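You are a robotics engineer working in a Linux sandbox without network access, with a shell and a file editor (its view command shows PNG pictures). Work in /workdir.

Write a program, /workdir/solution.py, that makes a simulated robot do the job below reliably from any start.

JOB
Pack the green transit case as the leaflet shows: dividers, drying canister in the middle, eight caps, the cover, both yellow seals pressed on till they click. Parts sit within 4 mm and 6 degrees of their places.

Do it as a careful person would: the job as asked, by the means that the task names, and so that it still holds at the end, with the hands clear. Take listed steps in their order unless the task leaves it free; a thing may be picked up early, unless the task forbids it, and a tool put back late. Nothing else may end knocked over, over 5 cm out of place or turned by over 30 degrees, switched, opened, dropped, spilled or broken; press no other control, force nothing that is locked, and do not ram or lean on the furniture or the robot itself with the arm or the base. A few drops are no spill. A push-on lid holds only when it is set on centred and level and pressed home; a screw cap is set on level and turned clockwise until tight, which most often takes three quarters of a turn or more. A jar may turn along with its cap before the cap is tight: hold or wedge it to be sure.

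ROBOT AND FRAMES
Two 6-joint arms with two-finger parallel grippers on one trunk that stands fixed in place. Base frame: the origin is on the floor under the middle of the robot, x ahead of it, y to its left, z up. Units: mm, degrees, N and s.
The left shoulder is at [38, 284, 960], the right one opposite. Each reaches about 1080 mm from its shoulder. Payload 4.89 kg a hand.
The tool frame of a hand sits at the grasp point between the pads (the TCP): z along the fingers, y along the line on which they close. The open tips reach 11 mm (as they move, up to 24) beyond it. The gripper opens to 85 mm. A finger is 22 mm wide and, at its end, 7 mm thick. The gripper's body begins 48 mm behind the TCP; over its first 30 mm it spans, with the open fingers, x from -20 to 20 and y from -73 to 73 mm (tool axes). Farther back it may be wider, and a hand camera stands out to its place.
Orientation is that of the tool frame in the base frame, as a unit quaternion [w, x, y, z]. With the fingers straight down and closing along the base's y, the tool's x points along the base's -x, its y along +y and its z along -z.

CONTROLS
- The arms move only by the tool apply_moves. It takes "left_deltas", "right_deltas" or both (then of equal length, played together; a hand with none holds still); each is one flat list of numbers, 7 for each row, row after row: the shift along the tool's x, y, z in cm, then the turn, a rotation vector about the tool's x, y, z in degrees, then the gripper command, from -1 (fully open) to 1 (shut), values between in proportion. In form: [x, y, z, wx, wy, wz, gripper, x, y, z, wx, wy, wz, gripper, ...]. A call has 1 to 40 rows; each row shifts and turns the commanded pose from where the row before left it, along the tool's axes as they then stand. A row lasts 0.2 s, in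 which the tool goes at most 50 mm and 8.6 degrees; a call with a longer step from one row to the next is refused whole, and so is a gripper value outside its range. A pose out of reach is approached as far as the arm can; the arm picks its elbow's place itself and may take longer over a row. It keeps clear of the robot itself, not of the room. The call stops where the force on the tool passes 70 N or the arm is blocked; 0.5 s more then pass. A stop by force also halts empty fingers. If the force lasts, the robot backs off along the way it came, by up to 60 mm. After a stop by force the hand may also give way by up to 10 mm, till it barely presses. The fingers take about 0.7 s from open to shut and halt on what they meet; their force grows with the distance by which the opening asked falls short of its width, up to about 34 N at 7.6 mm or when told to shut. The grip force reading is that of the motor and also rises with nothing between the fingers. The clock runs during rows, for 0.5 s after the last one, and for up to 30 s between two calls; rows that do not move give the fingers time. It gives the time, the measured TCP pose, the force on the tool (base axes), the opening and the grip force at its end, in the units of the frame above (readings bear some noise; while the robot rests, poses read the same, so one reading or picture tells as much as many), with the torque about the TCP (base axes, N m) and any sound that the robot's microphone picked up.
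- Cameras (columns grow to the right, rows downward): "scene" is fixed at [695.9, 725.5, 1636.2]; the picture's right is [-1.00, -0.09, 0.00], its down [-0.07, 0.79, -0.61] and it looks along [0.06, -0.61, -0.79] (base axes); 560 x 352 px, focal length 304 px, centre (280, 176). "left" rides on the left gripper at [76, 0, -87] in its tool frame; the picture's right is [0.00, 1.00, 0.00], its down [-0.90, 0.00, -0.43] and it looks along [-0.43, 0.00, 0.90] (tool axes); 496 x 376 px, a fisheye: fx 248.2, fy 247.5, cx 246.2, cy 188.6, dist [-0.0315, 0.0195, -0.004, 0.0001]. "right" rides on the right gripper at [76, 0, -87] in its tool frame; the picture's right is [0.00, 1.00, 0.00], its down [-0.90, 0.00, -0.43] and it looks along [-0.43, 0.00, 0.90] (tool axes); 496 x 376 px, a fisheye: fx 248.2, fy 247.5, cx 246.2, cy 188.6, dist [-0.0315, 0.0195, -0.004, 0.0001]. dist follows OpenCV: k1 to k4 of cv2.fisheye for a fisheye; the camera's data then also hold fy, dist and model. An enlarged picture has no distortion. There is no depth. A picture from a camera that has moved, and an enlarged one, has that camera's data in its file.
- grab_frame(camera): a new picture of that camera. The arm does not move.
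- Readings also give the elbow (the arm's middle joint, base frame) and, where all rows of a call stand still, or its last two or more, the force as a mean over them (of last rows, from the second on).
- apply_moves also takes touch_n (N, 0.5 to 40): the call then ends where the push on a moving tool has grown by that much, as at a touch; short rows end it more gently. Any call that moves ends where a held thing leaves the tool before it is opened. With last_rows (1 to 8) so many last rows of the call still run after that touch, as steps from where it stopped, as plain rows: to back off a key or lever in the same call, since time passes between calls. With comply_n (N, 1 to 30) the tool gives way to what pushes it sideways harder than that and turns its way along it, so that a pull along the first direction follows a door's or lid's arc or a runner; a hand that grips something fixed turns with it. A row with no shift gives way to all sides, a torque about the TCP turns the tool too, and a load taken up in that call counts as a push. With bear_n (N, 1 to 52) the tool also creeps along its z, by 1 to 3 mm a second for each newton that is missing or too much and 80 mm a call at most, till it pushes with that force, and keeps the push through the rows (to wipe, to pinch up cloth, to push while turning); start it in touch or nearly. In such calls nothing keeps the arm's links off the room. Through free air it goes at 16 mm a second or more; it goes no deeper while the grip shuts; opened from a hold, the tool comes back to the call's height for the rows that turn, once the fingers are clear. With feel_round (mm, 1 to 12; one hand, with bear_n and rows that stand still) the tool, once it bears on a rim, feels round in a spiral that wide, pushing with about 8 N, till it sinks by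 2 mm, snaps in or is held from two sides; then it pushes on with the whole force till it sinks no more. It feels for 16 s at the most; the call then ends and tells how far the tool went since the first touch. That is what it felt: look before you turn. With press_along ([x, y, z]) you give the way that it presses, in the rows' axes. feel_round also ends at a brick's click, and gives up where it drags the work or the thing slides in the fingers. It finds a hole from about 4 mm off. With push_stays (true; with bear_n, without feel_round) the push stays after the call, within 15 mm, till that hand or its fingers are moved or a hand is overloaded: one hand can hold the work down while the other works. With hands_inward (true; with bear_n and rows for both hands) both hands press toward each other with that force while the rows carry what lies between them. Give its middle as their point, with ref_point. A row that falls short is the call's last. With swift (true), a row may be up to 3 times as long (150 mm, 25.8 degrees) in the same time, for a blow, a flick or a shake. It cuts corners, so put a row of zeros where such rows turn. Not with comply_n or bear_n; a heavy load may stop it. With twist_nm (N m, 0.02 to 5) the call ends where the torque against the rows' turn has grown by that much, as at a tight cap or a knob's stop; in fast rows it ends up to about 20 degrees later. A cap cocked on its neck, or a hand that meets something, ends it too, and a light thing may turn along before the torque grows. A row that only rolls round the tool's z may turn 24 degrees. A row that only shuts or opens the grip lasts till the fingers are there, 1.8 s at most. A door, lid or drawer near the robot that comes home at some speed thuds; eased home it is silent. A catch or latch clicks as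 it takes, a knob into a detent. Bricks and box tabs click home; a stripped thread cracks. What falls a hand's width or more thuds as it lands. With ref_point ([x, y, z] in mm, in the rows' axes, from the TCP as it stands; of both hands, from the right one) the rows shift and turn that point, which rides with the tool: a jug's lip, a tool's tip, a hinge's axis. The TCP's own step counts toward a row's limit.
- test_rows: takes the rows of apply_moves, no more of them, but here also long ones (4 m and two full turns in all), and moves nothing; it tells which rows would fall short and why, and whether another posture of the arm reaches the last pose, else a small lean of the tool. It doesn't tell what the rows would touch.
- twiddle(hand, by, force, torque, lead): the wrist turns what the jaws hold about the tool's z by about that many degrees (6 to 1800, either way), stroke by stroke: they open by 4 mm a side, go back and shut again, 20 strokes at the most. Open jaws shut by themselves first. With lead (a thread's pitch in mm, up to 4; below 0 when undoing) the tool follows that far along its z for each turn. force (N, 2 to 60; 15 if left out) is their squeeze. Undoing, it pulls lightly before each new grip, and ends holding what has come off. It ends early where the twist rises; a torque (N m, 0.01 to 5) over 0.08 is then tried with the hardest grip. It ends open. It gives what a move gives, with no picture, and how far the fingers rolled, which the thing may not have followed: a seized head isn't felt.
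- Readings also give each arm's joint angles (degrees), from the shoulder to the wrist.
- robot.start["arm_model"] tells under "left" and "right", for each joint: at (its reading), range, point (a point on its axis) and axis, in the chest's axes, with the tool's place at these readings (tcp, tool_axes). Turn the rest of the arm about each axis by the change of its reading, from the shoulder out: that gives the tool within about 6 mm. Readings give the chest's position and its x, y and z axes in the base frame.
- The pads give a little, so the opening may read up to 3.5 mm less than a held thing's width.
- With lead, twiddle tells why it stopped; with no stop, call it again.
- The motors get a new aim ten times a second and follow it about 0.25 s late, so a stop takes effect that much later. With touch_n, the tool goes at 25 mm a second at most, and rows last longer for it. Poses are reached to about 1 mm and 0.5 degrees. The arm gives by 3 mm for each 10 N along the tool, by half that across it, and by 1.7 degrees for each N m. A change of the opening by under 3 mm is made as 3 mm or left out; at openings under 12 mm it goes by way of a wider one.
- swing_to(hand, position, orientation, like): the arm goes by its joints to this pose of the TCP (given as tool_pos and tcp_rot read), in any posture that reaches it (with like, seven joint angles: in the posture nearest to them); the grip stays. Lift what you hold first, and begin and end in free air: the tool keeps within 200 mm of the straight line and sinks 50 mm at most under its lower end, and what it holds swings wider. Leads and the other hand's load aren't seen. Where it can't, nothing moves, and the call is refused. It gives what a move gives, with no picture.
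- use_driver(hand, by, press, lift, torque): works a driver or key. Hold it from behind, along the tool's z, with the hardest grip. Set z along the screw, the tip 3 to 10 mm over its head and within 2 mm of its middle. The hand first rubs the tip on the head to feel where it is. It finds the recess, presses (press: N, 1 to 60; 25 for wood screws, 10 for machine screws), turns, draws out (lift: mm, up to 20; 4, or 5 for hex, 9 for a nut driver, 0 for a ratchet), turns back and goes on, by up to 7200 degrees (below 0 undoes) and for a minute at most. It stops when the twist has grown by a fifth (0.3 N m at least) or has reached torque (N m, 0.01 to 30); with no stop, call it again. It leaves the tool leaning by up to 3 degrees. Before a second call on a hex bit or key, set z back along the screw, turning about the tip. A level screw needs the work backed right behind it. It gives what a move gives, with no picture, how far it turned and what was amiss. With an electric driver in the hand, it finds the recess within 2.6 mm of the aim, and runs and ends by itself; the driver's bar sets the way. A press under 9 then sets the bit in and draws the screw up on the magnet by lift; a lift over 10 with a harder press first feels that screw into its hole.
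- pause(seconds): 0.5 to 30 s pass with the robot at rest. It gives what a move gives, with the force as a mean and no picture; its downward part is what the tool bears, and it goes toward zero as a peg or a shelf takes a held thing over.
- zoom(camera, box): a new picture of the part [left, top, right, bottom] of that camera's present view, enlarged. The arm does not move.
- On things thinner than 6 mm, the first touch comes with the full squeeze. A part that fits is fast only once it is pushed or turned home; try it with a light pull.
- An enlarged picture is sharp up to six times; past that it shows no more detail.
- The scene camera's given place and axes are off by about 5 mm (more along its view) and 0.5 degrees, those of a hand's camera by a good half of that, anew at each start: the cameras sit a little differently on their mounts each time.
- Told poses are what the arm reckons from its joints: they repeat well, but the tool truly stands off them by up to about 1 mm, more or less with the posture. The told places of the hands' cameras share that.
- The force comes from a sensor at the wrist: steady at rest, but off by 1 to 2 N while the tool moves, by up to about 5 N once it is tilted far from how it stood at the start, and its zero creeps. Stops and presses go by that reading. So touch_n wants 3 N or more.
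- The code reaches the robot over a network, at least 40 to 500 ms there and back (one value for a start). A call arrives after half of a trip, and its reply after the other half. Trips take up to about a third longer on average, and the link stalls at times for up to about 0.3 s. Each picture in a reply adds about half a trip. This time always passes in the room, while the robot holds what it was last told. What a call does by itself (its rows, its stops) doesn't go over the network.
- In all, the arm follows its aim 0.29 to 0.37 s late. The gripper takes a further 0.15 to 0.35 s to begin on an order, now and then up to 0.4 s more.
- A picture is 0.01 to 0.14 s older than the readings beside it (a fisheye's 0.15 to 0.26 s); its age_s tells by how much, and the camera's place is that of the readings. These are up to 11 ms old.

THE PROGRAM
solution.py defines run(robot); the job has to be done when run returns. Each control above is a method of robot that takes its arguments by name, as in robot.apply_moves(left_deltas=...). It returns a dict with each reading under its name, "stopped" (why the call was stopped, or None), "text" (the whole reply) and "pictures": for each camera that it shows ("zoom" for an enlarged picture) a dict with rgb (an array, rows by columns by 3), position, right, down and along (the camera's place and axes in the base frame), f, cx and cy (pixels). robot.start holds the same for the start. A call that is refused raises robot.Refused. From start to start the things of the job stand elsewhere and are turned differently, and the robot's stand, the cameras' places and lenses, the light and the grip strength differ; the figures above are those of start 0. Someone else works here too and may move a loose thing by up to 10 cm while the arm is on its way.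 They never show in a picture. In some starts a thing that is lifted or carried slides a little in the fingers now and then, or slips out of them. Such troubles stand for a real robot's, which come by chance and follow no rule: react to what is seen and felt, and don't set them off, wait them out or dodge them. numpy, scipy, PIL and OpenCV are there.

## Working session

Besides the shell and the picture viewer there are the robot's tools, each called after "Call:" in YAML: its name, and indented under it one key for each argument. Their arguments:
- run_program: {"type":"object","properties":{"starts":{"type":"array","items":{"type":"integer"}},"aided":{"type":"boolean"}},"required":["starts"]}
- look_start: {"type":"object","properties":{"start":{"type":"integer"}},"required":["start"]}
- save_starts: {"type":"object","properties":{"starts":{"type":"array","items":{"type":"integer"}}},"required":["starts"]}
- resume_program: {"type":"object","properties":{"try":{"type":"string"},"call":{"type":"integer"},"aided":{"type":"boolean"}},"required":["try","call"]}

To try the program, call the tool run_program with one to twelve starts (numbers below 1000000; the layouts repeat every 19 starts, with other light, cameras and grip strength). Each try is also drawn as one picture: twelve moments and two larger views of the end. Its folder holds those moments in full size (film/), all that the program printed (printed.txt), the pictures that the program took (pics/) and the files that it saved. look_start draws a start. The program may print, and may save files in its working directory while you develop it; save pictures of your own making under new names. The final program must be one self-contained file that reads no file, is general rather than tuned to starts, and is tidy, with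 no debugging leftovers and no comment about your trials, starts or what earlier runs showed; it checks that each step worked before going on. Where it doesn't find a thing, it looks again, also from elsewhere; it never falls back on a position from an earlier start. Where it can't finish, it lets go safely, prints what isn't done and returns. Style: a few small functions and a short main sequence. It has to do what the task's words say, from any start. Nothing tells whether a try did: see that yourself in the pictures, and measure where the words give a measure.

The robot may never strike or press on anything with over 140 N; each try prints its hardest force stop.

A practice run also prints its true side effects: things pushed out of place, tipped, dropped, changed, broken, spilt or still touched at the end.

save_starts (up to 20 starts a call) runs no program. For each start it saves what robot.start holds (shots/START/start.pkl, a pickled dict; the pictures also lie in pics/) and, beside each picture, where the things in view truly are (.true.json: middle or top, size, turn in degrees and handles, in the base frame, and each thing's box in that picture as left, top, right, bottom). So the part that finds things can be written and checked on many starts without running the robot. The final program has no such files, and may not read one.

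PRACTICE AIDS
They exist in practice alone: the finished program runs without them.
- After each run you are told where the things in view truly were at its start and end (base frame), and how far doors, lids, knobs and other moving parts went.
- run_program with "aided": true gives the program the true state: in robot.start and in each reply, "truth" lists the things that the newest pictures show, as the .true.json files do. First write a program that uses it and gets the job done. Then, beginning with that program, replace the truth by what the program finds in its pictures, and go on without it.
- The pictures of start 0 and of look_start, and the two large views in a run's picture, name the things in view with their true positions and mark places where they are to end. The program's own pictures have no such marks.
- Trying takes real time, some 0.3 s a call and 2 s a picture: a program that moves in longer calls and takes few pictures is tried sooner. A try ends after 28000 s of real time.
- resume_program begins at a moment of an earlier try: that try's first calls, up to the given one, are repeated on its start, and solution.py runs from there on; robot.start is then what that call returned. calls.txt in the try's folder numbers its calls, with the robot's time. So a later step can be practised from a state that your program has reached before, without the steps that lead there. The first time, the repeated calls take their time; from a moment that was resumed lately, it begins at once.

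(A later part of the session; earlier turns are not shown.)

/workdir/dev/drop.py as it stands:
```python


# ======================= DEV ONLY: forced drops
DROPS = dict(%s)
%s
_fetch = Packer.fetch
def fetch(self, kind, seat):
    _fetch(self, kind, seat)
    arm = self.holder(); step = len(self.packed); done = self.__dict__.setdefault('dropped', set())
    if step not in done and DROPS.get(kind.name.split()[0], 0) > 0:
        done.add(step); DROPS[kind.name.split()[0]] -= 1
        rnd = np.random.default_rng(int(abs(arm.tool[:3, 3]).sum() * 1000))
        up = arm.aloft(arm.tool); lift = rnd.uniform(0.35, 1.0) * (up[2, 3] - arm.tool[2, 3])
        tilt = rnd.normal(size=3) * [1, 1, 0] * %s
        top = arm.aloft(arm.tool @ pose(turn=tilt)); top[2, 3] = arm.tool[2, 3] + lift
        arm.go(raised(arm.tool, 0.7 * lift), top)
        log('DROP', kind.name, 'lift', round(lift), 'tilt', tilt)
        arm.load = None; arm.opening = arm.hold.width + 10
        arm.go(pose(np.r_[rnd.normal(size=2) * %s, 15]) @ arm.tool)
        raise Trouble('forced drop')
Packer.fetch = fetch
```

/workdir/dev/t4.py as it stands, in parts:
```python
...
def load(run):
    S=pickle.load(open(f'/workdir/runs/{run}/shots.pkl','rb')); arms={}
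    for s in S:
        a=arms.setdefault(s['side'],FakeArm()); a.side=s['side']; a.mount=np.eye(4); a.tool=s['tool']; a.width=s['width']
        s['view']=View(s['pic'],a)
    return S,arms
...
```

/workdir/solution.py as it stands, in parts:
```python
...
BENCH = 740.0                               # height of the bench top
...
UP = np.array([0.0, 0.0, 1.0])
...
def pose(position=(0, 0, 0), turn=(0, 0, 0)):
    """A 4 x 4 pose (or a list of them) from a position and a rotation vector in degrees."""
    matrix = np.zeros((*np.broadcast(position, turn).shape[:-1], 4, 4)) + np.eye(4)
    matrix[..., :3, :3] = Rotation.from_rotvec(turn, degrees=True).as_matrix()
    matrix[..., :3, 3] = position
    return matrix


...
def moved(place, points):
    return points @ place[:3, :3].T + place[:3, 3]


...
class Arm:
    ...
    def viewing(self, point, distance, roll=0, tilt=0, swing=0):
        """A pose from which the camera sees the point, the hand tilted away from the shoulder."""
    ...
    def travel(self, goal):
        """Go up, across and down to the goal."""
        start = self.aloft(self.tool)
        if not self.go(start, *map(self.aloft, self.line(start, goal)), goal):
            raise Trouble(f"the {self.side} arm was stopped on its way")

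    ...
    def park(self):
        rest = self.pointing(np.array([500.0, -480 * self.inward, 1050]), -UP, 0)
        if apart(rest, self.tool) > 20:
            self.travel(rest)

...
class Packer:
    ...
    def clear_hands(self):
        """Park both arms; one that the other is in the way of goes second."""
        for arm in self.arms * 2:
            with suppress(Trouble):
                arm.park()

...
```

```bash
cd /workdir; cat solution.py | sed -n 800,1170p
```

```text
        return next((arm for arm in self.arms if arm.load), None)

    def missing(self, kind):
        at_hand = [t.kind for t in self.loose] + [arm.load.kind for arm in self.arms if arm.load]
        return [k for k, _ in LEAFLET[len(self.packed):]].count(kind) - at_hand.count(kind)

    def clear_hands(self):
        """Park both arms; one that the other is in the way of goes second."""
        for arm in self.arms * 2:
            with suppress(Trouble):
                arm.park()

    # ------------------------------------------------------------ finding the things

    def survey(self, shift):
        """Picture the whole bench."""
        self.views = []
        self.clear_hands()
        for arm in self.arms:
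            for y in (50, 260, 470):
                view = arm.look(np.array([790 + shift, -arm.inward * y, BENCH]), 460)
                self.views.append(view.without(arm.load.kind.solids, arm.held().place) if arm.load else view)
            arm.park()

    def find_case(self):
        covered = self.case and (self.case.kind is CLOSED or self.holder() and self.holder().load.kind is COVER)
        kind, last = (self.case.kind, [self.case.place]) if self.case else (CASE, [])
        lookalikes = [] if covered else find(COVER, self.views, [])
        cases = best_fits(kind, last + standing(kind, self.views, lookalikes, 4), self.views)
        if not cases:
            raise Trouble("the case is not to be seen")
        if last and cases[0].place[:3, 0] @ last[0][:3, 0] < 0:
            cases[0].place = cases[0].place @ pose(turn=180 * UP)
        self.case = cases[0]

    def calibrate(self):
        """Work out how each camera sits on its hand, from pictures of the case taken all round."""
        for arm in self.arms:
            views = arm.look_round(self.case.middle()) + [v for v in self.views if v.arm is arm]
            for _ in range(2):
                self.case.place, quality = fit(CASE, self.case.place, views, [3, 3, 0, 0, 0, 3], calibrate=arm)
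            if quality < 0.45:
                self.case = None
                raise Trouble("the case does not look the same from all sides")

    def find_parts(self):
        """Find the parts as they were set out."""
        places = standing(RACK, self.views, [self.case], 2)
        racks = best_fits(FULL_RACK, [p @ pose(turn=a * UP) for p in places for a in ANY_TURN], self.views)
        if not racks:
            raise Trouble("the rack with the dividers is not to be seen")
        self.rack, self.first_views = Thing(RACK, racks[0].place), self.views
        self.loose = [Thing(kind, self.rack.place @ slot) for kind, slot in SLOTS]
        for kind in (COVER, CANISTER, CAP, SEAL):
            self.loose += find(kind, self.views, self.things(), self.missing(kind))

    def search(self, kind):
        """Find a part that has been moved or has fallen, looking closely at the likeliest places."""
        def distinct(views):
            return [v.without(RACK.bulk, self.rack.place, 1) for v in views] if kind.colour == RACK.colour else views

        known, views = self.things(), distinct(self.views)
        places = fallen(kind, views, self.first_views, known, 5) + standing(kind, views, known[:1] + known[2:], 5)
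        guesses = sightings(kind, places, self.views, known)[:2]
        if self.lost and self.lost.kind is kind:
            guesses.insert(sum(quality > 0.55 for _, quality in guesses), (self.lost.place, None))
        for guess, _ in guesses:
            views = self.arms[int(guess[1, 3] > 0)].look_round(moved(guess, kind.middle), low=kind is SEAL)
            places, scores = climb(kind, np.array([guess] * 4), distinct(views), (14, 10, 10, 7, 7, 5, 5, 3, 3, 2))
            places = [guess, *places, *(resting(kind, places[scores.argmax()]) if kind.round else [])]
            for place, quality in sightings(kind, places, views, known)[:1]:
                if quality > (0.45 if kind.round else 0.6):
                    self.loose.append(Thing(kind, right_way_up(kind, place, views)))
                    return

    def take_stock(self, attempt):
        self.survey(40 * np.sin(2 * attempt))
        self.find_case()
        if not self.rack:
            self.calibrate()
            self.find_parts()
        for kind in dict.fromkeys(kind for kind, _ in LEAFLET):
            for _ in range(self.missing(kind)):
                self.search(kind)

    # ------------------------------------------------------------ picking up

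    def stopovers(self, kind):
        """Places for a round part on a free spot near both arms: standing, and lying in three directions."""
        spots = box(range(600, 860, 15), range(-360, 361, 15), (BENCH,))
        lying = pose(kind.corners[:, 0].max() * UP, (0, -90, 0)) @ pose(-kind.middle)
        for rest in [pose(), *(pose(turn=a * UP) @ lying for a in (0, 75, -75))] if kind.round else []:
            patches = spots[:, None] + moved(rest, kind.halo[0][:60]) * [1.3, 1.3, 0]
            free = np.max([v.shows("bench", patches) for v in self.views], axis=0).min(1) > 0.5
            room = np.min([t.distance(patches + 10 * UP, filled=True).min(1) for t in self.things()], axis=0)
            merit = 5 * np.minimum(room, 60) - np.hypot(spots[:, 0] - 700, spots[:, 1])
            if (usable := free & (room > 5)).any():
                yield pose(spots[usable][merit[usable].argmax()]) @ rest

    def route(self, thing, seat):
        """The plan for the first leg of the easiest way to the seat, and whether that leg gets there."""
        places, others = [thing.place, seat], [t for t in self.things() if t is not thing]

        @lru_cache
        def leg(start, end):
            return plan(self.arms, Thing(thing.kind, places[start]), Thing(thing.kind, places[end]), others, self.views)

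        def cost(stops):
            return max(map(lambda a, b: leg(a, b).cost, (0, *stops), (*stops, 1))) + 5 * len(stops)

        best = ()
        if cost(best) > 12:
            places += self.stopovers(thing.kind)
        for count in (1, 2):
            if cost(best) > 12 * count:
                best = min([best, *permutations(range(2, len(places)), count)], key=cost)
        return leg(0, (*best, 1)[0]), not best

    def grasp(self, arm, thing, hold):
        """Go down to the part, correcting its place from the hand's camera, and shut the fingers on it."""
        kind, arm.opening = thing.kind, hold.width + GAP
        tool = thing.place @ hold.tool
        arm.misses.append(tool)
        arm.travel(arm.aloft(tool @ pose(UP * min((CARRY + TIP - tool[2, 3]) / tool[2, 2], -60))))
        for back in (28, 0, None):
            thing.place, quality = fit(kind, thing.place, [arm.look()], [3, 3, 0, 0, 0, 2],
                                       pivot=pose(thing.middle()), others=self.things())
            if quality < 0.2:
                raise Trouble(f"the {kind.name} is not where it was")
            if back is not None:
                arm.go(thing.place @ hold.tool @ pose(-back * UP), touch_n=6)
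                if apart(arm.tool, thing.place @ hold.tool) > back + 4:
                    raise Trouble(f"the hand touched something on its way down to the {kind.name}")
        if hold.shut:
            arm.go(*(arm.tool @ pose(depth * UP) for depth in range(1, 10)), touch_n=3)
        arm.grip(hold.shut)
        if not arm.grips(hold) or not -4.5 < arm.width - hold.width < 3:
            arm.grip(hold.width + GAP)
            raise Trouble(f"the fingers did not close on the {kind.name}")
        arm.misses.pop()
        arm.load, arm.hold, arm.origin = Thing(kind, np.linalg.inv(arm.tool) @ thing.place), hold, thing.place

    def edge_plan(self, thing):
        """The plan for taking a fallen divider by its edges and holding it out to the other hand."""
        thing = thing.levelled(0.12) if abs(thing.place[2, 2]) < 0.14 else thing
        plans = [plan([arm], thing, Thing(thing.kind, arm.offering()), self.things(), self.views, by_the_edges())
                 for arm in self.arms]
        return min(plans, key=lambda p: p.cost)

    def make_room(self, thing):
        """Push a fallen divider along or across, to where it lies flat and the fingers get at its edges."""
        flat, things, shoves = thing.levelled(), self.things(), []
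        face = moved(raised(flat.place, 4), box(range(-66, 67, 6), (0,), range(1, 46, 4)))
        for (axis, half), sign in product(((0, 65.5), (2, 23)), (1, -1)):
            along, edge = sign * flat.place[:3, axis], thing.middle() - sign * half * thing.place[:3, axis]
            edge[2] = 1.5 + TIP + (RACK_TOP if edge[2] > BENCH + 8 else BENCH)
            for shift in np.outer((20, 35, 50), along):
                tips = flat.middle()[2] > BENCH + 12 and self.rack.distance(flat.middle() + shift - 9 * UP) > -6
                if tips or min(t.distance(face + shift).min() for t in things) < -1.5:
                    break
                outlook = min(self.edge_plan(Thing(thing.kind, pose(shift) @ flat.place)).cost, 100)
                for arm, side, turn in product(self.arms, (0, 8, -8), (0, 180)):
                    heading = np.degrees(np.arctan2(along[1], along[0])) + turn
                    start = pose(edge, heading * UP) @ pose(turn=(0, 180, 0)) @ pose((0, side, 0))
                    ends = pose(-19.5 * along) @ start, pose(shift - 11 * along) @ start
                    cost = sum(awkwardness(arm, raised(tool, 4), 0, things) for tool in ends)
                    shoves.append((outlook + cost + abs(side) / 2, arm, ends))
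        cost, arm, ends = min(shoves, key=lambda s: s[0], default=[np.inf] * 3)
        if cost < np.inf:
            self.other(arm).park()
            arm.shove(*ends)

    def hand_over(self, giver, seat):
        """Pass a divider that is held by its edges to the other hand, which takes it by its faces."""
        kind, taker = giver.load.kind, self.other(giver)
        _, place = easiest(giver, Thing(kind, giver.offering()), giver.hold, [])
        giver.travel(place @ np.linalg.inv(giver.load.place))
        way = plan([taker], giver.held(), Thing(kind, self.case.place @ seat), self.things(), ())
        try:
            if not way.arm:
                raise Trouble(f"the other hand cannot take the {kind.name}")
            self.grasp(taker, Thing(kind, way.source), way.hold)
        except Trouble:
            taker.travel(taker.tool @ pose(-60 * UP))
            taker.park()
            giver.set_down(giver.origin)
            raise
        taker.origin, giver.load = giver.origin, None
        giver.grip(giver.hold.width + GAP)
        giver.travel(giver.tool @ pose(-60 * UP))
        giver.park()

    def fetch(self, kind, seat):
        """Pick up a part of this kind so that it can go into the seat, by way of a stopover if need be."""
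        for _ in range(4):
            choice = [t for t in self.loose if t.kind is kind]
            if not choice:
                raise Trouble(f"no {kind.name} is to be seen")
            for thing in sorted(choice, key=lambda t: (t.place[2, 2] < 0.9, apart(t.place, self.case.place))):
                way, last = self.route(thing, self.case.place @ seat)
                if way.arm:
                    break
            self.loose.remove(thing)
            self.lost = thing
            if not way.arm and kind in (BROWN, WHITE):
                way = self.edge_plan(thing)
                if not way.arm:
                    self.make_room(thing)
            if not way.arm:
                raise Trouble(f"no hand can take the {kind.name} to its place")
            self.other(way.arm).park()
            self.grasp(way.arm, Thing(kind, way.source), way.hold)
            if last:
                return
            way.arm.set_down(way.goal)
            self.loose.append(Thing(kind, way.goal))
        raise Trouble(f"the {kind.name} cannot be brought into a fitting grip")

    def set_aside(self, arm):
        """Stand a round part on a free spot, so that it can be looked at and gripped anew."""
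        kind = arm.load.kind
        for stop in self.stopovers(kind):
            cost, place = easiest(arm, Thing(kind, stop), arm.hold, self.things())
            if cost < np.inf:
                self.lost = Thing(kind, place)
                self.other(arm).park()
                arm.set_down(place)
                return

    # ------------------------------------------------------------ putting in

    def watch(self, arm, place):
        """Bring the other hand's camera to where it sees the held part and the case from the side."""
        helper, kind = self.other(arm), arm.load.kind
        point, body = place[:3, 3] + kind.mouth * UP, KDTree(arm.body())
        open_side, enough = (place[:3, 0], 1) if kind is SEAL else (place[:3, 1], 0.6)

        def merit(tool):
            way, sight = helper.line(helper.tool, tool)[::-3], moved(tool, EYE) - point
            room = min(body.query(moved(step, hand_points(85)[::4]))[0].min() for step in way)
            return (min(room, 90) + 3 * min(room, 50) + 70 * min(abs(unit(sight) @ open_side), enough)
                    - np.linalg.norm(sight) / 2)

        helper.opening = 85
        tools = [helper.viewing(point, distance, roll, 55, swing)
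                 for distance, roll, swing in product((310, 400), (-110, 110), (0, -20, 20, -40, 40))]
        for tool in sorted(tools, key=merit, reverse=True)[:12:2]:
            with suppress(Trouble):
                helper.travel(tool)
                if not arm.hindered(raised(place, -10) @ np.linalg.inv(arm.load.place)):
                    break
            helper.park()
        arm.read(helper.reply)

    def measure(self, arm):
        """Update the places of the case and of the part in the hand, from both hands' cameras."""
        kind, own, side = arm.load.kind, arm.look(), self.other(arm).look().without(fingers(arm.width), arm.tool, 1)

        def fit_case(views, slack=(2, 2, 0, 0, 0, 1.5)):
            return fit(self.case.kind, self.case.place, views, slack, others=[arm.held(), *self.contents()])

        def fit_load(views, slack=(3, 0.4, 3, 0.5, 4, 0.5), slide=np.eye(4)):
            pads = arm.tool @ pose(14 * UP)
            return fit(kind, pads @ slide @ np.linalg.inv(pads) @ arm.held().place, views, slack, pivot=pads)

        anchor = fit_load if kind is COVER else fit_case
        side.told = anchor([own])[0] @ np.linalg.inv(anchor([side], (2, 2, 2, 0.3, 0.5, 0.5))[0]) @ side.told
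        place, quality = fit_load([own, side])
        if quality < 0.45:
            slides = [pose(z * UP, (0, turn, 0)) for z in (0, 7) for turn in (0, -10, 10, -20, 20)]
            place, quality = max((fit_load([own, side], slide=slide) for slide in slides), key=lambda f: f[1])
        elif kind.round and place[:3, 2] @ arm.held().place[:3, 2] > np.cos(np.radians(3.5)):
            place, quality = fit_load([own, side], (3, 0.4, 3, 0, 0, 0))    # so slight a lean is within the noise
        arm.load.place = np.linalg.inv(arm.tool) @ place
        place, case_quality = fit_case([own, side])
        if case_quality < 0.35:
            raise Trouble("the case is not where it was")
        self.case.place = place
        if quality < 0.2:
            raise Trouble(f"the {kind.name} has shifted in the hand")

    def press(self, arm, thing):
        """Press the part home with the shut fingertips, a seal till it clicks. Tells whether it is home."""
        top, corner = moved(thing.place, 2 * thing.kind.middle), np.clip(-80 * arm.tool[2, 0], -11, 11)
        goals = [pose(top - moved(arm.tool, np.array([f * corner, 0, TIP]))) @ arm.tool for f in (1, 0.6, 0.2)]
        goal = max(goals, key=lambda g: min(self.case.distance(moved(g, hand_points(0))).min(), 6))
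        arm.grip(0)
        gap, at_touch = arm.lower(goal, thing.kind.mouth), arm.force
        for force in (28, 28, 32, 36, 40, 44) if thing.kind is SEAL else (12,):
            if not arm.clicks and gap > -3:
                gap = arm.push(goal, force, arm.force - at_touch)
        arm.go(arm.aloft(arm.tool))
        return arm.clicks if thing.kind is SEAL else abs(gap) < 3

    def inspect(self, arm, thing):
        """Look whether the part sits in its place."""
        place, quality = fit(thing.kind, thing.place, [arm.look()], [3, 3, 0, 0, 0, 2], others=self.things())
        if quality < 0.15 or apart(place, thing.place) > 3.5:
            raise Trouble(f"the {thing.kind.name} does not sit in its place")

    def put(self, arm, kind, seat):
        """Put the part in the hand into its seat."""
        _, place = easiest(arm, Thing(kind, self.case.place @ seat), arm.hold, self.things())
        turned, arm.clicks = np.linalg.inv(self.case.place) @ place, 0

        def goal(x=0, y=0):
            return self.case.place @ turned @ pose((x, y, 0)) @ np.linalg.inv(arm.load.place)

        arm.travel(arm.aloft(goal()))
        self.watch(arm, place)
        self.measure(arm)
        for shift in ((0, 0), (0.8, 0), (-0.8, 0), (0, 1.3), (0, -1.3), (1.7, 0), (-1.7, 0)):
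            arm.go(raised(goal(), kind.mouth + 10))
            self.measure(arm)
            gap = arm.lower(goal(*shift), kind.mouth)
            if gap > 9 and kind.round:
                gap = arm.push(goal(), 12, feel_round=4)
            elif 3 < gap < kind.mouth - 13:
                gap = arm.push(goal(), 10)
            if gap < 9 and apart(arm.tool, raised(goal(), gap)) < 6:
                break
        else:
            self.set_aside(arm)
            raise Trouble(f"the {kind.name} does not go into its place")
        arm.release()
        self.lost = Thing(kind, self.case.place @ seat)
        if (kind is SEAL or gap > 3) and not self.press(arm, self.lost):
            raise Trouble(f"the {kind.name} is not home")
        if kind is not SEAL:
            self.inspect(arm, self.lost)

    def pack(self, kind, seat):
        """Do one step of the leaflet, taking stock anew after any trouble."""
        for attempt in range(8):
            try:
                if attempt or not self.rack:
                    self.take_stock(attempt)
                if not self.holder():
                    self.fetch(kind, seat)
                if self.holder().hold.shut:
                    self.hand_over(self.holder(), seat)
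                self.put(self.holder(), kind, seat)
            except Trouble as trouble:
                print(f"Trying again: {trouble}.")
            else:
                self.packed.append((kind, seat))
                self.lost = None
                self.case.kind = CLOSED if kind in (COVER, SEAL) else CASE
                return True

    def leave(self):
        """Put back what is still in a hand and take the hands away."""
        self.clear_hands()
        if arm := self.holder():
            with suppress(Trouble):
                arm.set_down(arm.origin)
            self.clear_hands()


def run(robot):
    packer = Packer(robot)
    for kind, seat in LEAFLET:
        if not packer.pack(kind, seat):
            break
    packer.leave()
    left = [kind.name for kind, _ in LEAFLET[len(packer.packed):]]
    print("Not packed: " + ", ".join(left) if left else "The case is packed and sealed.")
```

```bash
cd /workdir; for s in 201 202 203 204 205 206 207 208 209 210 211 212; do echo "== $s"; cat runs/028_start$s/printed.txt; tail -1 runs/028_start$s/calls.txt | cut -c1-150; done; tail -45 runs/028_start207/calls.txt | cut -c1-200
```

```text
== 201
Trying again: the cap has slipped out of the hand.
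The case is packed and sealed.
406 938.0 s apply_moves
== 202
The case is packed and sealed.
365 848.0 s apply_moves
== 203
The case is packed and sealed.
363 837.8 s apply_moves
== 204
The case is packed and sealed.
363 762.4 s apply_moves
== 205
The case is packed and sealed.
375 814.4 s apply_moves
== 206
Trying again: the seal is not where it was.
The case is packed and sealed.
396 948.8 s apply_moves
== 207
Trying again: the cap has slipped out of the hand.
The case is packed and sealed.
395 987.9 s apply_moves
== 208
The case is packed and sealed.
363 892.5 s apply_moves
== 209
The case is packed and sealed.
366 731.0 s apply_moves
== 210
Trying again: the cap has slipped out of the hand.
Trying again: no cap is to be seen.
Trying again: no cap is to be seen.
Trying again: no cap is to be seen.
Trying again: no cap is to be seen.
Trying again: no cap is to be seen.
Trying again: no cap is to be seen.
Trying again: no cap is to be seen.
Trying again: no cap is to be seen.
Not packed: cap, cover, seal, seal
549 1407.3 s apply_moves
== 211
The case is packed and sealed.
370 936.3 s apply_moves
== 212
Trying again: the cover is not where it was.
Trying again: the cover has slipped out of the hand.
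The case is packed and sealed.
425 999.6 s apply_moves
351 883.6 s apply_moves
352 884.0 s grab_frame
353 885.8 s apply_moves
354 889.7 s apply_moves
355 895.1 s apply_moves
356 895.4 s test_rows
357 895.8 s grab_frame
358 896.4 s grab_frame
359 898.4 s apply_moves
360 898.8 s grab_frame
361 899.3 s grab_frame
362 902.6 s apply_moves
363 907.0 s apply_moves
364 908.7 s apply_moves
365 910.9 s apply_moves
366 912.8 s apply_moves
367 918.5 s apply_moves
368 922.6 s apply_moves
369 924.4 s apply_moves
370 928.7 s apply_moves
371 931.9 s apply_moves
372 932.3 s grab_frame
373 937.6 s apply_moves
374 938.0 s grab_frame
375 940.9 s apply_moves
376 941.3 s grab_frame
377 943.4 s apply_moves
378 947.5 s apply_moves
379 951.9 s apply_moves
380 952.3 s test_rows
381 952.7 s grab_frame
382 953.4 s grab_frame
383 955.3 s apply_moves
384 955.7 s grab_frame
385 956.3 s grab_frame
386 959.6 s apply_moves
387 962.7 s apply_moves
388 964.4 s apply_moves
389 966.6 s apply_moves
390 968.2 s apply_moves
391 973.8 s apply_moves
392 977.8 s apply_moves
393 979.8 s apply_moves
394 983.9 s apply_moves
395 987.9 s apply_moves
```

```bash
cd /workdir/dev; ls; cat mk.sh; ls *.py | xargs wc -l; cp /workdir/solution.py /workdir/dev/final_028.py; cmp /workdir/solution.py /workdir/runs/028_start207/solution.py && echo same
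```

```text
a.png
b.png
base.py
c.png
col.py
drop.py
ed.py
fit.py
force.py
lib.py
m.py
mk.sh
mkdrop.sh
mkseal.sh
mont.py
motion.py
mounts.pkl
o1.txt
o2.txt
old
p1.py
p2.py
p3.py
pal.pkl
pal.py
r46.npy
s0_left.png
s0_right.png
s0_scene.png
sc0.png
sc1.png
sc2.png
sol.py
summ.sh
t1.py
t10.py
t11.py
t12.py
t13.py
t14.py
t15.py
t2.py
t20.py
t21.py
t22.py
t23.py
t24.py
t25.py
t26.py
t27.py
t28.py
t29.py
t3.py
t30.py
t31.py
t32.py
t33.py
t34.py
t35.py
t36.py
t37.py
t38.py
t39.py
t4.py
t40.py
t41.py
t42.py
t43.py
t44.py
t45.py
t46.py
t47.py
t5.py
t6.py
t7.py
t8.py
t9.py
tri.py
vis.py
wrap.py
#!/bin/bash
cd /workdir/dev; cat p1.py p2.py p3.py > sol.py
if [ "$1" = final ]; then cp sol.py ../solution.py; else cat sol.py wrap.py > ../solution.py; fi
python3 -c "import sys; sys.path.insert(0,'/workdir'); import solution" && wc -l sol.py
    24 base.py
     2 col.py
    21 drop.py
     7 ed.py
   101 fit.py
    15 force.py
    36 lib.py
    14 m.py
    10 mont.py
    63 motion.py
   544 p1.py
   231 p2.py
   391 p3.py
    27 pal.py
  1166 sol.py
    12 t1.py
    24 t10.py
     6 t11.py
    24 t12.py
    27 t13.py
    17 t14.py
    32 t15.py
    55 t2.py
    13 t20.py
     6 t21.py
    10 t22.py
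    12 t23.py
    13 t24.py
    20 t25.py
    11 t26.py
    25 t27.py
     8 t28.py
     7 t29.py
    26 t3.py
    15 t30.py
    17 t31.py
    22 t32.py
    15 t33.py
    22 t34.py
     4 t35.py
     9 t36.py
    10 t37.py
     7 t38.py
    28 t39.py
    19 t4.py
    19 t40.py
     7 t41.py
    17 t42.py
    28 t43.py
    22 t44.py
    25 t45.py
    33 t46.py
    27 t47.py
    19 t5.py
     8 t6.py
    10 t7.py
    22 t8.py
    13 t9.py
    34 tri.py
    56 vis.py
    89 wrap.py
  3597 total
same
```

```bash
cd /workdir; python3 - <<'E'
import json,glob
f=sorted(glob.glob('shots/0/**/*.true.json',recursive=True))
print(f)
d=json.load(open(f[0]))
print(json.dumps(d)[:3000])
E
head -40 runs/025_start121/printed.txt | cut -c1-220; tail -40 runs/025_start121/printed.txt | cut -c1-220
```

```text
['shots/0/pics/000_left.true.json', 'shots/0/pics/000_right.true.json', 'shots/0/pics/000_scene.true.json']
{"time_s": 0.0, "things": [{"name": "transit case", "centre": [791.0, -23.0, 775.0], "size": [210.0, 141.0, 71.0], "yaw": 77.0, "tilt": 0, "foot_top_z": [740.0, 811.0], "box": [87, 186, 187, 267]}, {"name": "brown divider", "centre": [658.0, 175.0, 767.0], "size": [131.0, 3.0, 46.0], "yaw": -90.0, "tilt": 0, "foot_top_z": [744.0, 790.0], "box": [192, 160, 276, 172]}, {"name": "brown divider", "centre": [703.0, 175.0, 767.0], "size": [131.0, 3.0, 46.0], "yaw": -90.0, "tilt": 0, "foot_top_z": [744.0, 790.0], "box": [194, 185, 275, 198]}, {"name": "white divider", "centre": [748.0, 175.0, 767.0], "size": [131.0, 3.0, 46.0], "yaw": -90.0, "tilt": 0, "foot_top_z": [744.0, 790.0], "box": [197, 205, 274, 221]}, {"name": "white divider", "centre": [792.0, 175.0, 767.0], "size": [131.0, 3.0, 46.0], "yaw": -90.0, "tilt": 0, "foot_top_z": [744.0, 790.0], "box": [199, 226, 272, 241]}, {"name":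 "white-banded cap", "centre": [659.0, -20.0, 779.0], "size": [37.0, 36.0, 78.0], "yaw": 171.0, "tilt": 0, "foot_top_z": [740.0, 818.0], "box": [108, 153, 140, 184]}, {"name": "white-banded cap", "centre": [631.0, -134.0, 779.0], "size": [37.0, 36.0, 78.0], "yaw": -77.0, "tilt": 0, "foot_top_z": [740.0, 818.0], "box": [56, 142, 90, 171]}, {"name": "white-banded cap", "centre": [892.0, -448.0, 779.0], "size": [37.0, 36.0, 78.0], "yaw": -19.0, "tilt": 0, "foot_top_z": [740.0, 818.0], "box": [14, 234, 36, 264]}, {"name": "white-banded cap", "centre": [649.0, -472.0, 779.0], "size": [37.0, 36.0, 78.0], "yaw": 95.0, "tilt": 0, "foot_top_z": [740.0, 818.0], "box": [-21, 161, 4, 183]}, {"name": "white-banded cap", "centre": [846.0, -362.0, 779.0], "size": [37.0, 36.0, 78.0], "yaw": -23.0, "tilt": 0, "foot_top_z": [740.0, 818.0], "box": [24, 226, 50, 255]}, {"name": "white-banded cap", "centre": [792.0, -272.0, 785.0], "size": [37.0, 36.0, 78.0], "yaw": -90.0, "tilt": 0, "foot_top_z": [746.0, 824.0], "box": [36, 213, 61, 243]}, {"name": "white-banded cap", "centre": [1006.0, -311.0, 779.0], "size": [37.0, 36.0, 78.0], "yaw": 44.0, "tilt": 0, "foot_top_z": [740.0, 818.0], "box": [60, 273, 84, 298]}, {"name": "white-banded cap", "centre": [925.0, -245.0, 779.0], "size": [37.0, 36.0, 78.0], "yaw": -126.0, "tilt": 0, "foot_top_z": [740.0, 818.0], "box": [64, 255, 92, 286]}, {"name": "drying canister", "centre": [659.0, -357.0, 778.0], "size": [36.0, 36.0, 76.0], "yaw": 6.0, "tilt": 0, "foot_top_z": [740.0, 816.0], "box": [0, 162, 27, 186]}, {"name": "transit case cover", "centre": [735.0, 427.0, 770.0], "size": [210.0, 141.0, 60.0], "yaw": 106.0, "tilt": 0, "foot_top_z": [740.0, 800.0], "box": [312, 157, 405, 246]}, {"name": "yellow seal", "centre": [915.0, -134.0, 749.0], "size": [17.0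, 17.0, 18.0], "yaw": -173.0, "tilt": 0, "foot_top_z": [740.0, 758.0], "box": [109, 259, 118, 270]}]}
Trying again: the cap has slipped out of the hand.
Trying again: the cover has slipped out of the hand.
The case is packed and sealed.
Trying again: the cap has slipped out of the hand.
Trying again: the cover has slipped out of the hand.
The case is packed and sealed.
```

```bash
cd /workdir/dev; cat wrap.py; cat summ.sh; cd ..; for s in 201 202 203 204 205 206 207 208 209 211 212; do echo "== $s"; tail -82 runs/028_start$s/calls.txt | awk '{printf "%s:%s ", $1, substr($4,1,1)}'; echo; done
```

```text
# ======================= DEV ONLY
import warnings; warnings.simplefilter('ignore')
import pickle, time, traceback, sys, functools
np.set_printoptions(precision=1, suppress=True, linewidth=200)
LOG = []; STATE = dict(n=0, t=0, truth=[], pics=0)
def log(*a): LOG.append('%d t%.0f ' % (STATE['n'], STATE['t']) + ' '.join(str(x) for x in a))
def show(T): return np.r_[T[:3, 3], Rotation.from_matrix(T[:3, :3]).as_euler('xyz', degrees=True)]
NAME = {CASE: 'transit case', CLOSED: 'transit case', COVER: 'transit case cover', BROWN: 'brown divider', WHITE: 'white divider', CAP: 'white-banded cap', CANISTER: 'drying canister', SEAL: 'yellow seal'}
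def vs_truth(kind, place):
    c = moved(place, kind.middle); L = [t for t in STATE['truth'] if t['name'] == NAME.get(kind)]
    if not L: return ''
    t = min(L, key=lambda t: np.linalg.norm(np.array(t['centre']) - c))
    d = c - t['centre']
    if kind in (CASE, CLOSED): d[2] = 0
    return 'err %s yaw %s tilt %s' % (d, t['yaw'], t['tilt'])
class Spy:
    def __init__(s, r): s.r = r; s.start = r.start; s.Refused = r.Refused; STATE['truth'] = r.start.get('truth', [])
    def __getattr__(s, name):
        def f(**k):
            r = getattr(s.r, name)(**k); STATE['n'] += 1; STATE['t'] = r.get('t', STATE['t'])
            if r.get('truth'): STATE['truth'] = r['truth']
            if name == 'test_rows' and 'short' in r['text']: log('TEST', r['text'][:100])
            if name == 'apply_moves':
                side = 'left' if 'left_deltas' in k else 'right'
                o = {a: b for a, b in k.items() if 'deltas' not in a and a != 'press_along'}
                extra = [w for w in r['text'].replace('\n', '. ').split('. ') if any(x in w for x in ('sound', 'click', 'thud', 'short', 'reach', 'heard', 'slid', 'felt', 'left the'))]
                if o or r['stopped'] or extra:
                    log('   ', side[0], o, np.array(r[side + '_tool_pos']), 'F', np.array(r[side + '_contact_force']), 'M', r[side + '_torque'], 'w', r[side + '_width'], (r['stopped'] or '')[:70], extra or '')
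            return r
        return f
VIEWS = []; FITS = []
_vi = View.__init__
def vi(self, picture, arm, *a, **k):
    _vi(self, picture, arm, *a, **k); self.id = len(VIEWS)
    VIEWS.append(dict(n=STATE['n'], pic=picture, side=arm.side, tool=arm.tool, width=arm.width, truth=STATE['truth']))
View.__init__ = vi
_fit = fit
def fit(kind, place, views, slack, *a, **k):
    T, q = _fit(kind, place, views, slack, *a, **k)
    FITS.append(dict(n=STATE['n'], kind=[n for n, v in globals().items() if v is kind][0], start=place, end=T, q=q, slack=slack, a=a, pivot=k.get('pivot'),
                     views=[(v.id, v.told, v.arm.mount) for v in views], hiders=[([n for n, v in globals().items() if v is t.kind][0], t.place) for t in k.get('others', ()) if t.kind in NAME or t.kind is RACK]))
    if len(views) < 5 or k.get('calibrate'):
        log('  fit#%d' % (len(FITS) - 1), kind.name, [v.id for v in views], 'q%.2f' % q, 'd', show(np.linalg.inv(place) @ T), 'yaw%.1f' % show(T)[5], vs_truth(kind, T))
    return T, q
_plan = plan
def plan(arms, thing, target, *a, **k):
    r = _plan(arms, thing, target, *a, **k)
    if r.arm: log('PLAN', thing.kind.name, show(thing.place), r.arm.side, 'tilt', round(np.degrees(np.arctan2(r.hold.tool[0, 2], -r.hold.tool[2, 2]))), 'w', r.hold.width, 'roll', round(r.arm.roll(r.source @ r.hold.tool)), round(r.arm.roll(r.goal @ r.hold.tool)), 'to', r.goal[:3, 3], 'cost %.1f' % r.cost)
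    else: log('NOPLAN', thing.kind.name, show(thing.place), show(target.place))
    return r
for _n in ('lower', 'push'):
    def _w(self, *a, _f=getattr(Arm, _n), _n=_n, **k):
        g = _f(self, *a, **k); log('  ' + _n.upper(), 'gap %.1f' % g); return g
    setattr(Arm, _n, _w)
_search = Packer.search
def search(self, kind):
    log('SEARCH', kind.name, 'truth', [(t['centre'], t['yaw'], t['tilt']) for t in STATE['truth'] if t['name'] == NAME[kind]])
    n = len(self.loose); _search(self, kind)
    log('SEARCH', 'found ' + str(show(self.loose[-1].place)) + vs_truth(kind, self.loose[-1].place) if len(self.loose) > n else 'failed')
Packer.search = search
_ti = Trouble.__init__
def ti(self, *a): _ti(self, *a); log('TROUBLE', *a)
Trouble.__init__ = ti
_ts = Packer.take_stock
def ts(self, *a, **k):
    try: return _ts(self, *a, **k)
    finally:
        for t in self.loose: log(' stock', t.kind.name, show(t.place), vs_truth(t.kind, t.place))
Packer.take_stock = ts
_grip = Arm.grip
def grip(self, o):
    _grip(self, o); log('  grip', o, 'w', self.width, 'F', np.array(self.reply[self.side + '_contact_force']))
Arm.grip = grip
_insp = Packer.inspect
def insp(self, arm, thing):
    try: _insp(self, arm, thing)
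    except Trouble: pass
    f = FITS[-1]; log('INSPECT', thing.kind.name, 'q %.2f' % f['q'], 'off %.1f' % apart(f['end'], thing.place), (f['end'] - thing.place)[:2, 3], vs_truth(thing.kind, f['end']))
Packer.inspect = insp
_run = run
def run(robot):
    t0 = time.process_time()
    try: _run(Spy(robot))
    except Exception: log(traceback.format_exc()); print(traceback.format_exc()[-300:])
    finally:
        log('cpu', round(time.process_time() - t0))
        open('log.txt', 'w').write('\n'.join(LOG) + '\n'); pickle.dump(dict(views=VIEWS, fits=FITS), open('data.pkl', 'wb'))
#!/bin/bash
# usage: summ.sh 018
for d in /workdir/runs/$1_*; do echo "$(basename $d): snaps $(grep -c snap $d/log.txt) feel $(grep -c feel_round $d/log.txt) $(tail -1 $d/log.txt) $(grep TROUBLE $d/log.txt | sed 's/TROUBLE//' | cut -c1-70 | head -6 | tr '\n' ';')"; done
== 201
325:a 326:a 327:t 328:g 329:g 330:a 331:g 332:g 333:a 334:a 335:a 336:g 337:a 338:a 339:g 340:a 341:g 342:a 343:g 344:a 345:a 346:a 347:t 348:g 349:g 350:a 351:g 352:g 353:a 354:a 355:a 356:g 357:a 358:a 359:g 360:a 361:g 362:a 363:g 364:a 365:a 366:a 367:t 368:g 369:g 370:a 371:g 372:g 373:a 374:a 375:a 376:a 377:a 378:a 379:a 380:a 381:a 382:a 383:g 384:a 385:g 386:a 387:g 388:a 389:a 390:a 391:t 392:g 393:g 394:a 395:g 396:g 397:a 398:a 399:a 400:a 401:a 402:a 403:a 404:a 405:a 406:a 
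== 202
284:a 285:t 286:g 287:g 288:a 289:g 290:g 291:a 292:a 293:a 294:g 295:a 296:a 297:g 298:a 299:g 300:a 301:g 302:a 303:a 304:a 305:t 306:g 307:g 308:a 309:g 310:g 311:a 312:a 313:a 314:g 315:a 316:a 317:g 318:a 319:g 320:a 321:g 322:a 323:a 324:a 325:t 326:g 327:g 328:a 329:g 330:g 331:a 332:a 333:a 334:a 335:a 336:a 337:a 338:a 339:a 340:a 341:g 342:a 343:g 344:a 345:g 346:a 347:a 348:a 349:t 350:g 351:g 352:a 353:g 354:g 355:a 356:a 357:a 358:a 359:a 360:a 361:a 362:a 363:a 364:a 365:a 
== 203
282:a 283:a 284:t 285:g 286:g 287:a 288:g 289:g 290:a 291:a 292:a 293:g 294:a 295:a 296:g 297:a 298:g 299:a 300:g 301:a 302:a 303:a 304:t 305:g 306:g 307:a 308:g 309:g 310:a 311:a 312:a 313:g 314:a 315:a 316:g 317:a 318:g 319:a 320:g 321:a 322:a 323:a 324:t 325:g 326:g 327:a 328:g 329:g 330:a 331:a 332:a 333:a 334:a 335:a 336:a 337:a 338:a 339:a 340:g 341:a 342:g 343:a 344:g 345:a 346:a 347:a 348:t 349:g 350:g 351:a 352:g 353:g 354:a 355:a 356:a 357:a 358:a 359:a 360:a 361:a 362:a 363:a 
== 204
282:a 283:a 284:t 285:g 286:g 287:a 288:g 289:g 290:a 291:a 292:a 293:g 294:a 295:a 296:g 297:a 298:g 299:a 300:g 301:a 302:a 303:a 304:t 305:g 306:g 307:a 308:g 309:g 310:a 311:a 312:a 313:g 314:a 315:a 316:g 317:a 318:g 319:a 320:g 321:a 322:a 323:a 324:t 325:g 326:g 327:a 328:g 329:g 330:a 331:a 332:a 333:a 334:a 335:a 336:a 337:a 338:a 339:a 340:g 341:a 342:g 343:a 344:g 345:a 346:a 347:a 348:t 349:g 350:g 351:a 352:g 353:g 354:a 355:a 356:a 357:a 358:a 359:a 360:a 361:a 362:a 363:a 
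== 205
294:a 295:a 296:g 297:a 298:g 299:a 300:g 301:a 302:a 303:a 304:t 305:g 306:g 307:a 308:g 309:g 310:a 311:a 312:a 313:g 314:a 315:a 316:g 317:a 318:g 319:a 320:g 321:a 322:a 323:a 324:a 325:a 326:a 327:a 328:g 329:a 330:g 331:a 332:g 333:a 334:a 335:a 336:t 337:g 338:g 339:a 340:g 341:g 342:a 343:a 344:a 345:a 346:a 347:a 348:a 349:a 350:a 351:a 352:g 353:a 354:g 355:a 356:g 357:a 358:a 359:a 360:t 361:g 362:g 363:a 364:g 365:g 366:a 367:a 368:a 369:a 370:a 371:a 372:a 373:a 374:a 375:a 
== 206
315:a 316:g 317:a 318:g 319:a 320:g 321:a 322:a 323:a 324:t 325:g 326:g 327:a 328:g 329:g 330:a 331:a 332:a 333:a 334:a 335:a 336:a 337:a 338:a 339:g 340:a 341:g 342:a 343:a 344:g 345:a 346:g 347:a 348:g 349:a 350:a 351:g 352:a 353:g 354:a 355:g 356:a 357:a 358:g 359:a 360:g 361:a 362:g 363:a 364:g 365:a 366:g 367:a 368:g 369:a 370:g 371:a 372:a 373:g 374:a 375:g 376:a 377:g 378:a 379:a 380:a 381:t 382:g 383:g 384:a 385:g 386:g 387:a 388:a 389:a 390:a 391:a 392:a 393:a 394:a 395:a 396:a 
== 207
314:a 315:a 316:t 317:g 318:g 319:a 320:g 321:g 322:a 323:a 324:a 325:g 326:a 327:a 328:g 329:a 330:g 331:a 332:g 333:a 334:a 335:a 336:t 337:g 338:g 339:a 340:g 341:g 342:a 343:a 344:a 345:g 346:a 347:a 348:g 349:a 350:g 351:a 352:g 353:a 354:a 355:a 356:t 357:g 358:g 359:a 360:g 361:g 362:a 363:a 364:a 365:a 366:a 367:a 368:a 369:a 370:a 371:a 372:g 373:a 374:g 375:a 376:g 377:a 378:a 379:a 380:t 381:g 382:g 383:a 384:g 385:g 386:a 387:a 388:a 389:a 390:a 391:a 392:a 393:a 394:a 395:a 
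== 208
282:a 283:a 284:t 285:g 286:g 287:a 288:g 289:g 290:a 291:a 292:a 293:g 294:a 295:a 296:g 297:a 298:g 299:a 300:g 301:a 302:a 303:a 304:t 305:g 306:g 307:a 308:g 309:g 310:a 311:a 312:a 313:g 314:a 315:a 316:g 317:a 318:g 319:a 320:g 321:a 322:a 323:a 324:t 325:g 326:g 327:a 328:g 329:g 330:a 331:a 332:a 333:a 334:a 335:a 336:a 337:a 338:a 339:g 340:a 341:g 342:a 343:g 344:a 345:a 346:a 347:t 348:g 349:g 350:a 351:g 352:g 353:a 354:a 355:a 356:a 357:a 358:a 359:a 360:a 361:a 362:a 363:a 
== 209
285:g 286:g 287:a 288:g 289:g 290:a 291:a 292:a 293:a 294:a 295:a 296:a 297:a 298:g 299:a 300:a 301:g 302:a 303:g 304:a 305:g 306:a 307:a 308:a 309:t 310:g 311:g 312:a 313:g 314:g 315:a 316:a 317:a 318:g 319:a 320:a 321:g 322:a 323:g 324:a 325:g 326:a 327:a 328:a 329:t 330:g 331:g 332:a 333:g 334:g 335:a 336:a 337:a 338:a 339:a 340:a 341:a 342:a 343:a 344:g 345:a 346:g 347:a 348:g 349:a 350:a 351:a 352:t 353:g 354:g 355:a 356:g 357:g 358:a 359:a 360:a 361:a 362:a 363:a 364:a 365:a 366:a 
== 211
289:t 290:g 291:g 292:a 293:g 294:g 295:a 296:a 297:a 298:g 299:a 300:a 301:g 302:a 303:g 304:a 305:g 306:a 307:a 308:a 309:t 310:g 311:g 312:a 313:g 314:g 315:a 316:a 317:a 318:g 319:a 320:a 321:g 322:a 323:g 324:a 325:g 326:a 327:a 328:a 329:t 330:g 331:g 332:a 333:g 334:g 335:a 336:a 337:a 338:a 339:a 340:a 341:a 342:a 343:a 344:a 345:a 346:g 347:a 348:g 349:a 350:g 351:a 352:a 353:a 354:t 355:g 356:g 357:a 358:g 359:g 360:a 361:a 362:a 363:a 364:a 365:a 366:a 367:a 368:a 369:a 370:a 
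== 212
344:g 345:a 346:a 347:g 348:a 349:g 350:a 351:g 352:a 353:g 354:a 355:a 356:g 357:a 358:g 359:a 360:g 361:a 362:a 363:a 364:t 365:g 366:g 367:a 368:g 369:g 370:a 371:a 372:a 373:g 374:a 375:a 376:g 377:a 378:g 379:a 380:g 381:a 382:a 383:a 384:t 385:g 386:g 387:a 388:g 389:g 390:a 391:a 392:a 393:a 394:a 395:a 396:a 397:a 398:a 399:a 400:a 401:g 402:a 403:g 404:a 405:g 406:a 407:a 408:a 409:t 410:g 411:g 412:a 413:g 414:g 415:a 416:a 417:a 418:a 419:a 420:a 421:a 422:a 423:a 424:a 425:a 
```

```bash
cd /workdir/dev; cat base.py; cat mkdrop.sh; cd ..; for s in 201 202 203 204 205 206 207 208 209 211 212; do T=$(grep test_rows runs/028_start$s/calls.txt | tail -3 | head -1 | cut -d' ' -f1); echo "$s cover test at $T resume at $((T-8)) $(sed -n "$((T-8))p" runs/028_start$s/calls.txt) ntests $(grep -c test_rows runs/028_start$s/calls.txt)"; done; python3 -c "
import pickle; d=pickle.load(open('shots/0/start.pkl','rb')); print(d.keys()); print(d['arm_model']['left']['point'][0], d['arm_model']['right']['point'][0])"
```

```text
import numpy as np, cv2, pickle
from scipy.spatial.transform import Rotation as Rot

def quat(q): return Rot.from_quat([q[1],q[2],q[3],q[0]]).as_matrix()
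def down(yaw, pitch=0):
    return Rot.from_euler('z',yaw,degrees=True).as_matrix()@Rot.from_euler('y',pitch,degrees=True).as_matrix()@np.diag([-1.,1,-1])
class Arm:
    def __init__(s,robot,side):
        s.robot,s.side=robot,side; s.grip=-1; s.take(robot.start)
    def take(s,r):
        s.r=r; s.p=np.array(r[s.side+'_tool_pos']); s.R=quat(r[s.side+'_tcp_rot']); s.w=r[s.side+'_width']; s.f=np.array(r[s.side+'_contact_force']); return r
    def go(s,p=None,R=None,grip=None,step=45,hold=0,**kw):
        p=s.p if p is None else np.array(p,float); R=s.R if R is None else R
        if grip is not None: s.grip=grip
        rv=Rot.from_matrix(s.R.T@R).as_rotvec(degrees=True)
        n=int(max(1,np.ceil(np.linalg.norm(p-s.p)/step),np.ceil(np.linalg.norm(rv)/8)))
        rows=[]; Rc=s.R
        for i in range(n):
            rows+=list(Rc.T@(p-s.p)/n/10)+list(rv/n)+[s.grip]
            Rc=Rc@Rot.from_rotvec(rv/n,degrees=True).as_matrix()
        rows+=[0,0,0,0,0,0,s.grip]*hold
        return s.take(s.robot.apply_moves(**{s.side+'_deltas':[float(x) for x in rows]},**kw))
def save(name,pic):
    cv2.imwrite(name+'.png',pic['rgb'][...,::-1]); pickle.dump(pic,open(name+'.pkl','wb'))
#!/bin/bash
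# usage: mkdrop.sh "cap=3,seal=2" "LEAFLET = LEAFLET[4:]" tilt shift
cd /workdir/dev; ./mk.sh; python3 - "$@" <<'P'
import sys
open('/workdir/solution.py','a').write(open('/workdir/dev/drop.py').read()%tuple(sys.argv[1:5]))
P
python3 -c "import sys; sys.path.insert(0,'/workdir'); import solution"
201 cover test at 347 resume at 339 339 778.0 s grab_frame ntests 16
202 cover test at 305 resume at 297 297 681.5 s grab_frame ntests 16
203 cover test at 304 resume at 296 296 684.2 s grab_frame ntests 16
204 cover test at 304 resume at 296 296 616.1 s grab_frame ntests 16
205 cover test at 304 resume at 296 296 618.3 s grab_frame ntests 16
206 cover test at 304 resume at 296 296 694.8 s grab_frame ntests 16
207 cover test at 336 resume at 328 328 827.5 s grab_frame ntests 16
208 cover test at 304 resume at 296 296 720.1 s grab_frame ntests 16
209 cover test at 309 resume at 301 301 589.2 s grab_frame ntests 16
211 cover test at 309 resume at 301 301 750.5 s grab_frame ntests 16
212 cover test at 364 resume at 356 356 836.0 s grab_frame ntests 16
dict_keys(['stopped', 'text', 't', 'left_tool_pos', 'left_tcp_rot', 'left_contact_force', 'left_torque', 'left_width', 'left_grip_force', 'left_joint angles', 'left_elbow', 'right_tool_pos', 'right_tcp_rot', 'right_contact_force', 'right_torque', 'right_width', 'right_grip_force', 'right_joint angles', 'right_elbow', 'chest position', 'chest axes', 'pictures', 'arm_model'])
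[60.0, 420.0, 0.0] [60.0, -420.0, 0.0]
```

```bash
cd /workdir/dev; cat > check.py <<'E'


# ======================= LOOK-ONLY CHECK
class Watcher:
    def __init__(s, r):
        s.r, s.Refused, s.seen = r, r.Refused, []
        s.start = dict(r.start)
        s.start.setdefault("chest position", [0, 0, 959.9])
        s.start.setdefault("arm_model", {"left": {"point": [[60, 420, 0]]}, "right": {"point": [[60, -420, 0]]}})
        s.note(r.start)
    def note(s, reply):
        for t in reply.get("truth") or []:
            s.seen = [o for o in s.seen if not (o["name"] == t["name"] and np.linalg.norm(np.subtract(o["centre"], t["centre"])) < 10)] + [t]
    def __getattr__(s, name):
        def f(**k):
            r = getattr(s.r, name)(**k); s.note(r); return r
        return f


def run(robot):
    w = Watcher(robot)
    w.grab_frame(camera="scene")
    if w.start.get("right_tool_pos") is None:
        w.start.update(w.pause(seconds=0.5))
    p = Packer(w)
    p.clear_hands()
    w.grab_frame(camera="scene")
    case = next(t for t in w.seen if t["name"] == "transit case")
    arm = p.arms[int(case["centre"][1] > 0)]
    arm.opening = 85
    for roll in (-100, 80):
        arm.travel(arm.viewing(np.array(case["centre"]), 260, roll, 15))
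        w.grab_frame(camera=arm.side)
    arm.park()
    case = next(t for t in w.seen if t["name"] == "transit case")
    frame = np.linalg.inv(pose([*case["centre"][:2], BENCH], case["yaw"] * UP))
    print("case", case["centre"], case["yaw"], case["tilt"])
    rows = {}
    for t in w.seen:
        x, y, _ = moved(frame, np.array(t["centre"]))
        if t is case or np.hypot(x, y) > 110 or not any(k in t["name"] for k in ("divider", "cap", "canister", "seal", "cover")):
            continue
        seats = ([(0, 22.5), (0, -22.5)] if "brown" in t["name"] else [(22.5, 0), (-22.5, 0)] if "divider" in t["name"]
                 else [(93, 0), (-93, 0)] if "seal" in t["name"] else list(product((45, 0, -45), repeat=2)) if "cap" in t["name"] else [(0, 0)])
        off = min(np.hypot(x - a, y - b) for a, b in seats)
        yaw = (t["yaw"] - case["yaw"] + 45) % 90 - 45 if "divider" in t["name"] or "cover" in t["name"] else 0
        rows.setdefault(t["name"], []).append((off, abs(yaw), t["tilt"], t["foot_top_z"][0]))
    for name, r in rows.items():
        r = np.array(r)
        print("%s x%d: off<=%.1f yaw<=%.0f tilt<=%.0f foot %.0f..%.0f" % (name, len(r), *r[:, :3].max(0), r[:, 3].min(), r[:, 3].max()))
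E
cat final_028.py check.py > ../solution.py; python3 -c "import sys; sys.path.insert(0,'/workdir'); import solution" && echo ok
```

```text
ok
```

Call:
resume_program:
  try: "028_start207"
  call: 395
  aided: true

```text
start 207: the program ran to its end; ended at 1007 s after 7 calls; force stops 0; side effects: none; picture: runs/029_start207/film.png
truly, at the start (base frame, mm): transit case middle [790.0, -47.0, 775.0], turned 10.0 degrees; brown divider middle [658.0, 125.0, 767.0], turned -90.0 degrees; brown divider middle [703.0, 125.0, 767.0], turned -90.0 degrees; white divider middle [748.0, 125.0, 767.0], turned -90.0 degrees; white divider middle [792.0, 125.0, 767.0], turned -90.0 degrees; white-banded cap middle [608.0, -291.0, 779.0], turned -133.0 degrees; white-banded cap middle [732.0, -498.0, 779.0], turned 73.0 degrees; white-banded cap middle [682.0, -400.0, 779.0], turned -44.0 degrees; white-banded cap middle [973.0, -405.0, 779.0], turned 31.0 degrees; white-banded cap middle [929.0, -176.0, 779.0], turned -97.0 degrees; white-banded cap middle [840.0, -450.0, 779.0], turned -131.0 degrees; white-banded cap middle [939.0, -256.0, 779.0], turned 82.0 degrees; white-banded cap middle [855.0, -322.0, 785.0], turned -90.0 degrees; drying canister middle [731.0, -182.0, 778.0], turned 48.0 degrees; transit case cover middle [881.0, 369.0, 770.0], turned 53.0 degrees; yellow seal middle [832.0, -184.0, 749.0], turned -21.0 degrees
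truly, at the end (base frame, mm): transit case middle [790.0, -47.0, 775.0], turned 10.0 degrees; brown divider middle [795.0, -69.0, 769.0], turned 11.0 degrees; brown divider middle [786.0, -25.0, 769.0], turned 11.0 degrees; white divider middle [769.0, -51.0, 769.0], turned -80.0 degrees; white divider middle [812.0, -43.0, 769.0], turned -79.0 degrees; white-banded cap middle [782.0, -2.0, 785.0], turned -173.0 degrees; white-banded cap middle [755.0, -100.0, 785.0], turned 175.0 degrees; white-banded cap middle [798.0, -90.0, 785.0], turned -76.0 degrees; white-banded cap middle [739.0, -9.0, 785.0], turned 72.0 degrees; white-banded cap middle [746.0, -55.0, 785.0], turned -60.0 degrees; white-banded cap middle [843.0, -84.0, 785.0], turned -4.0 degrees; drying canister middle [790.0, -47.0, 784.0], turned -30.0 degrees; transit case cover middle [791.0, -47.0, 824.0], turned 10.0 degrees; yellow seal middle [699.0, -64.0, 807.0], turned 33.0 degrees; despatch tray middle [760.0, -290.0, 755.0], turned -90.0 degrees
case [790.0, -47.0, 775.0] 10.0 0
white-banded cap x8: off<=1.9 yaw<=0 tilt<=0 foot 746..746
brown divider x2: off<=1.1 yaw<=1 tilt<=0 foot 746..746
white divider x2: off<=1.2 yaw<=1 tilt<=0 foot 746..746
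drying canister x1: off<=0.0 yaw<=0 tilt<=0 foot 746..746
transit case cover x1: off<=1.0 yaw<=0 tilt<=0 foot 794..794
yellow seal x2: off<=1.0 yaw<=0 tilt<=0 foot 798..798
```

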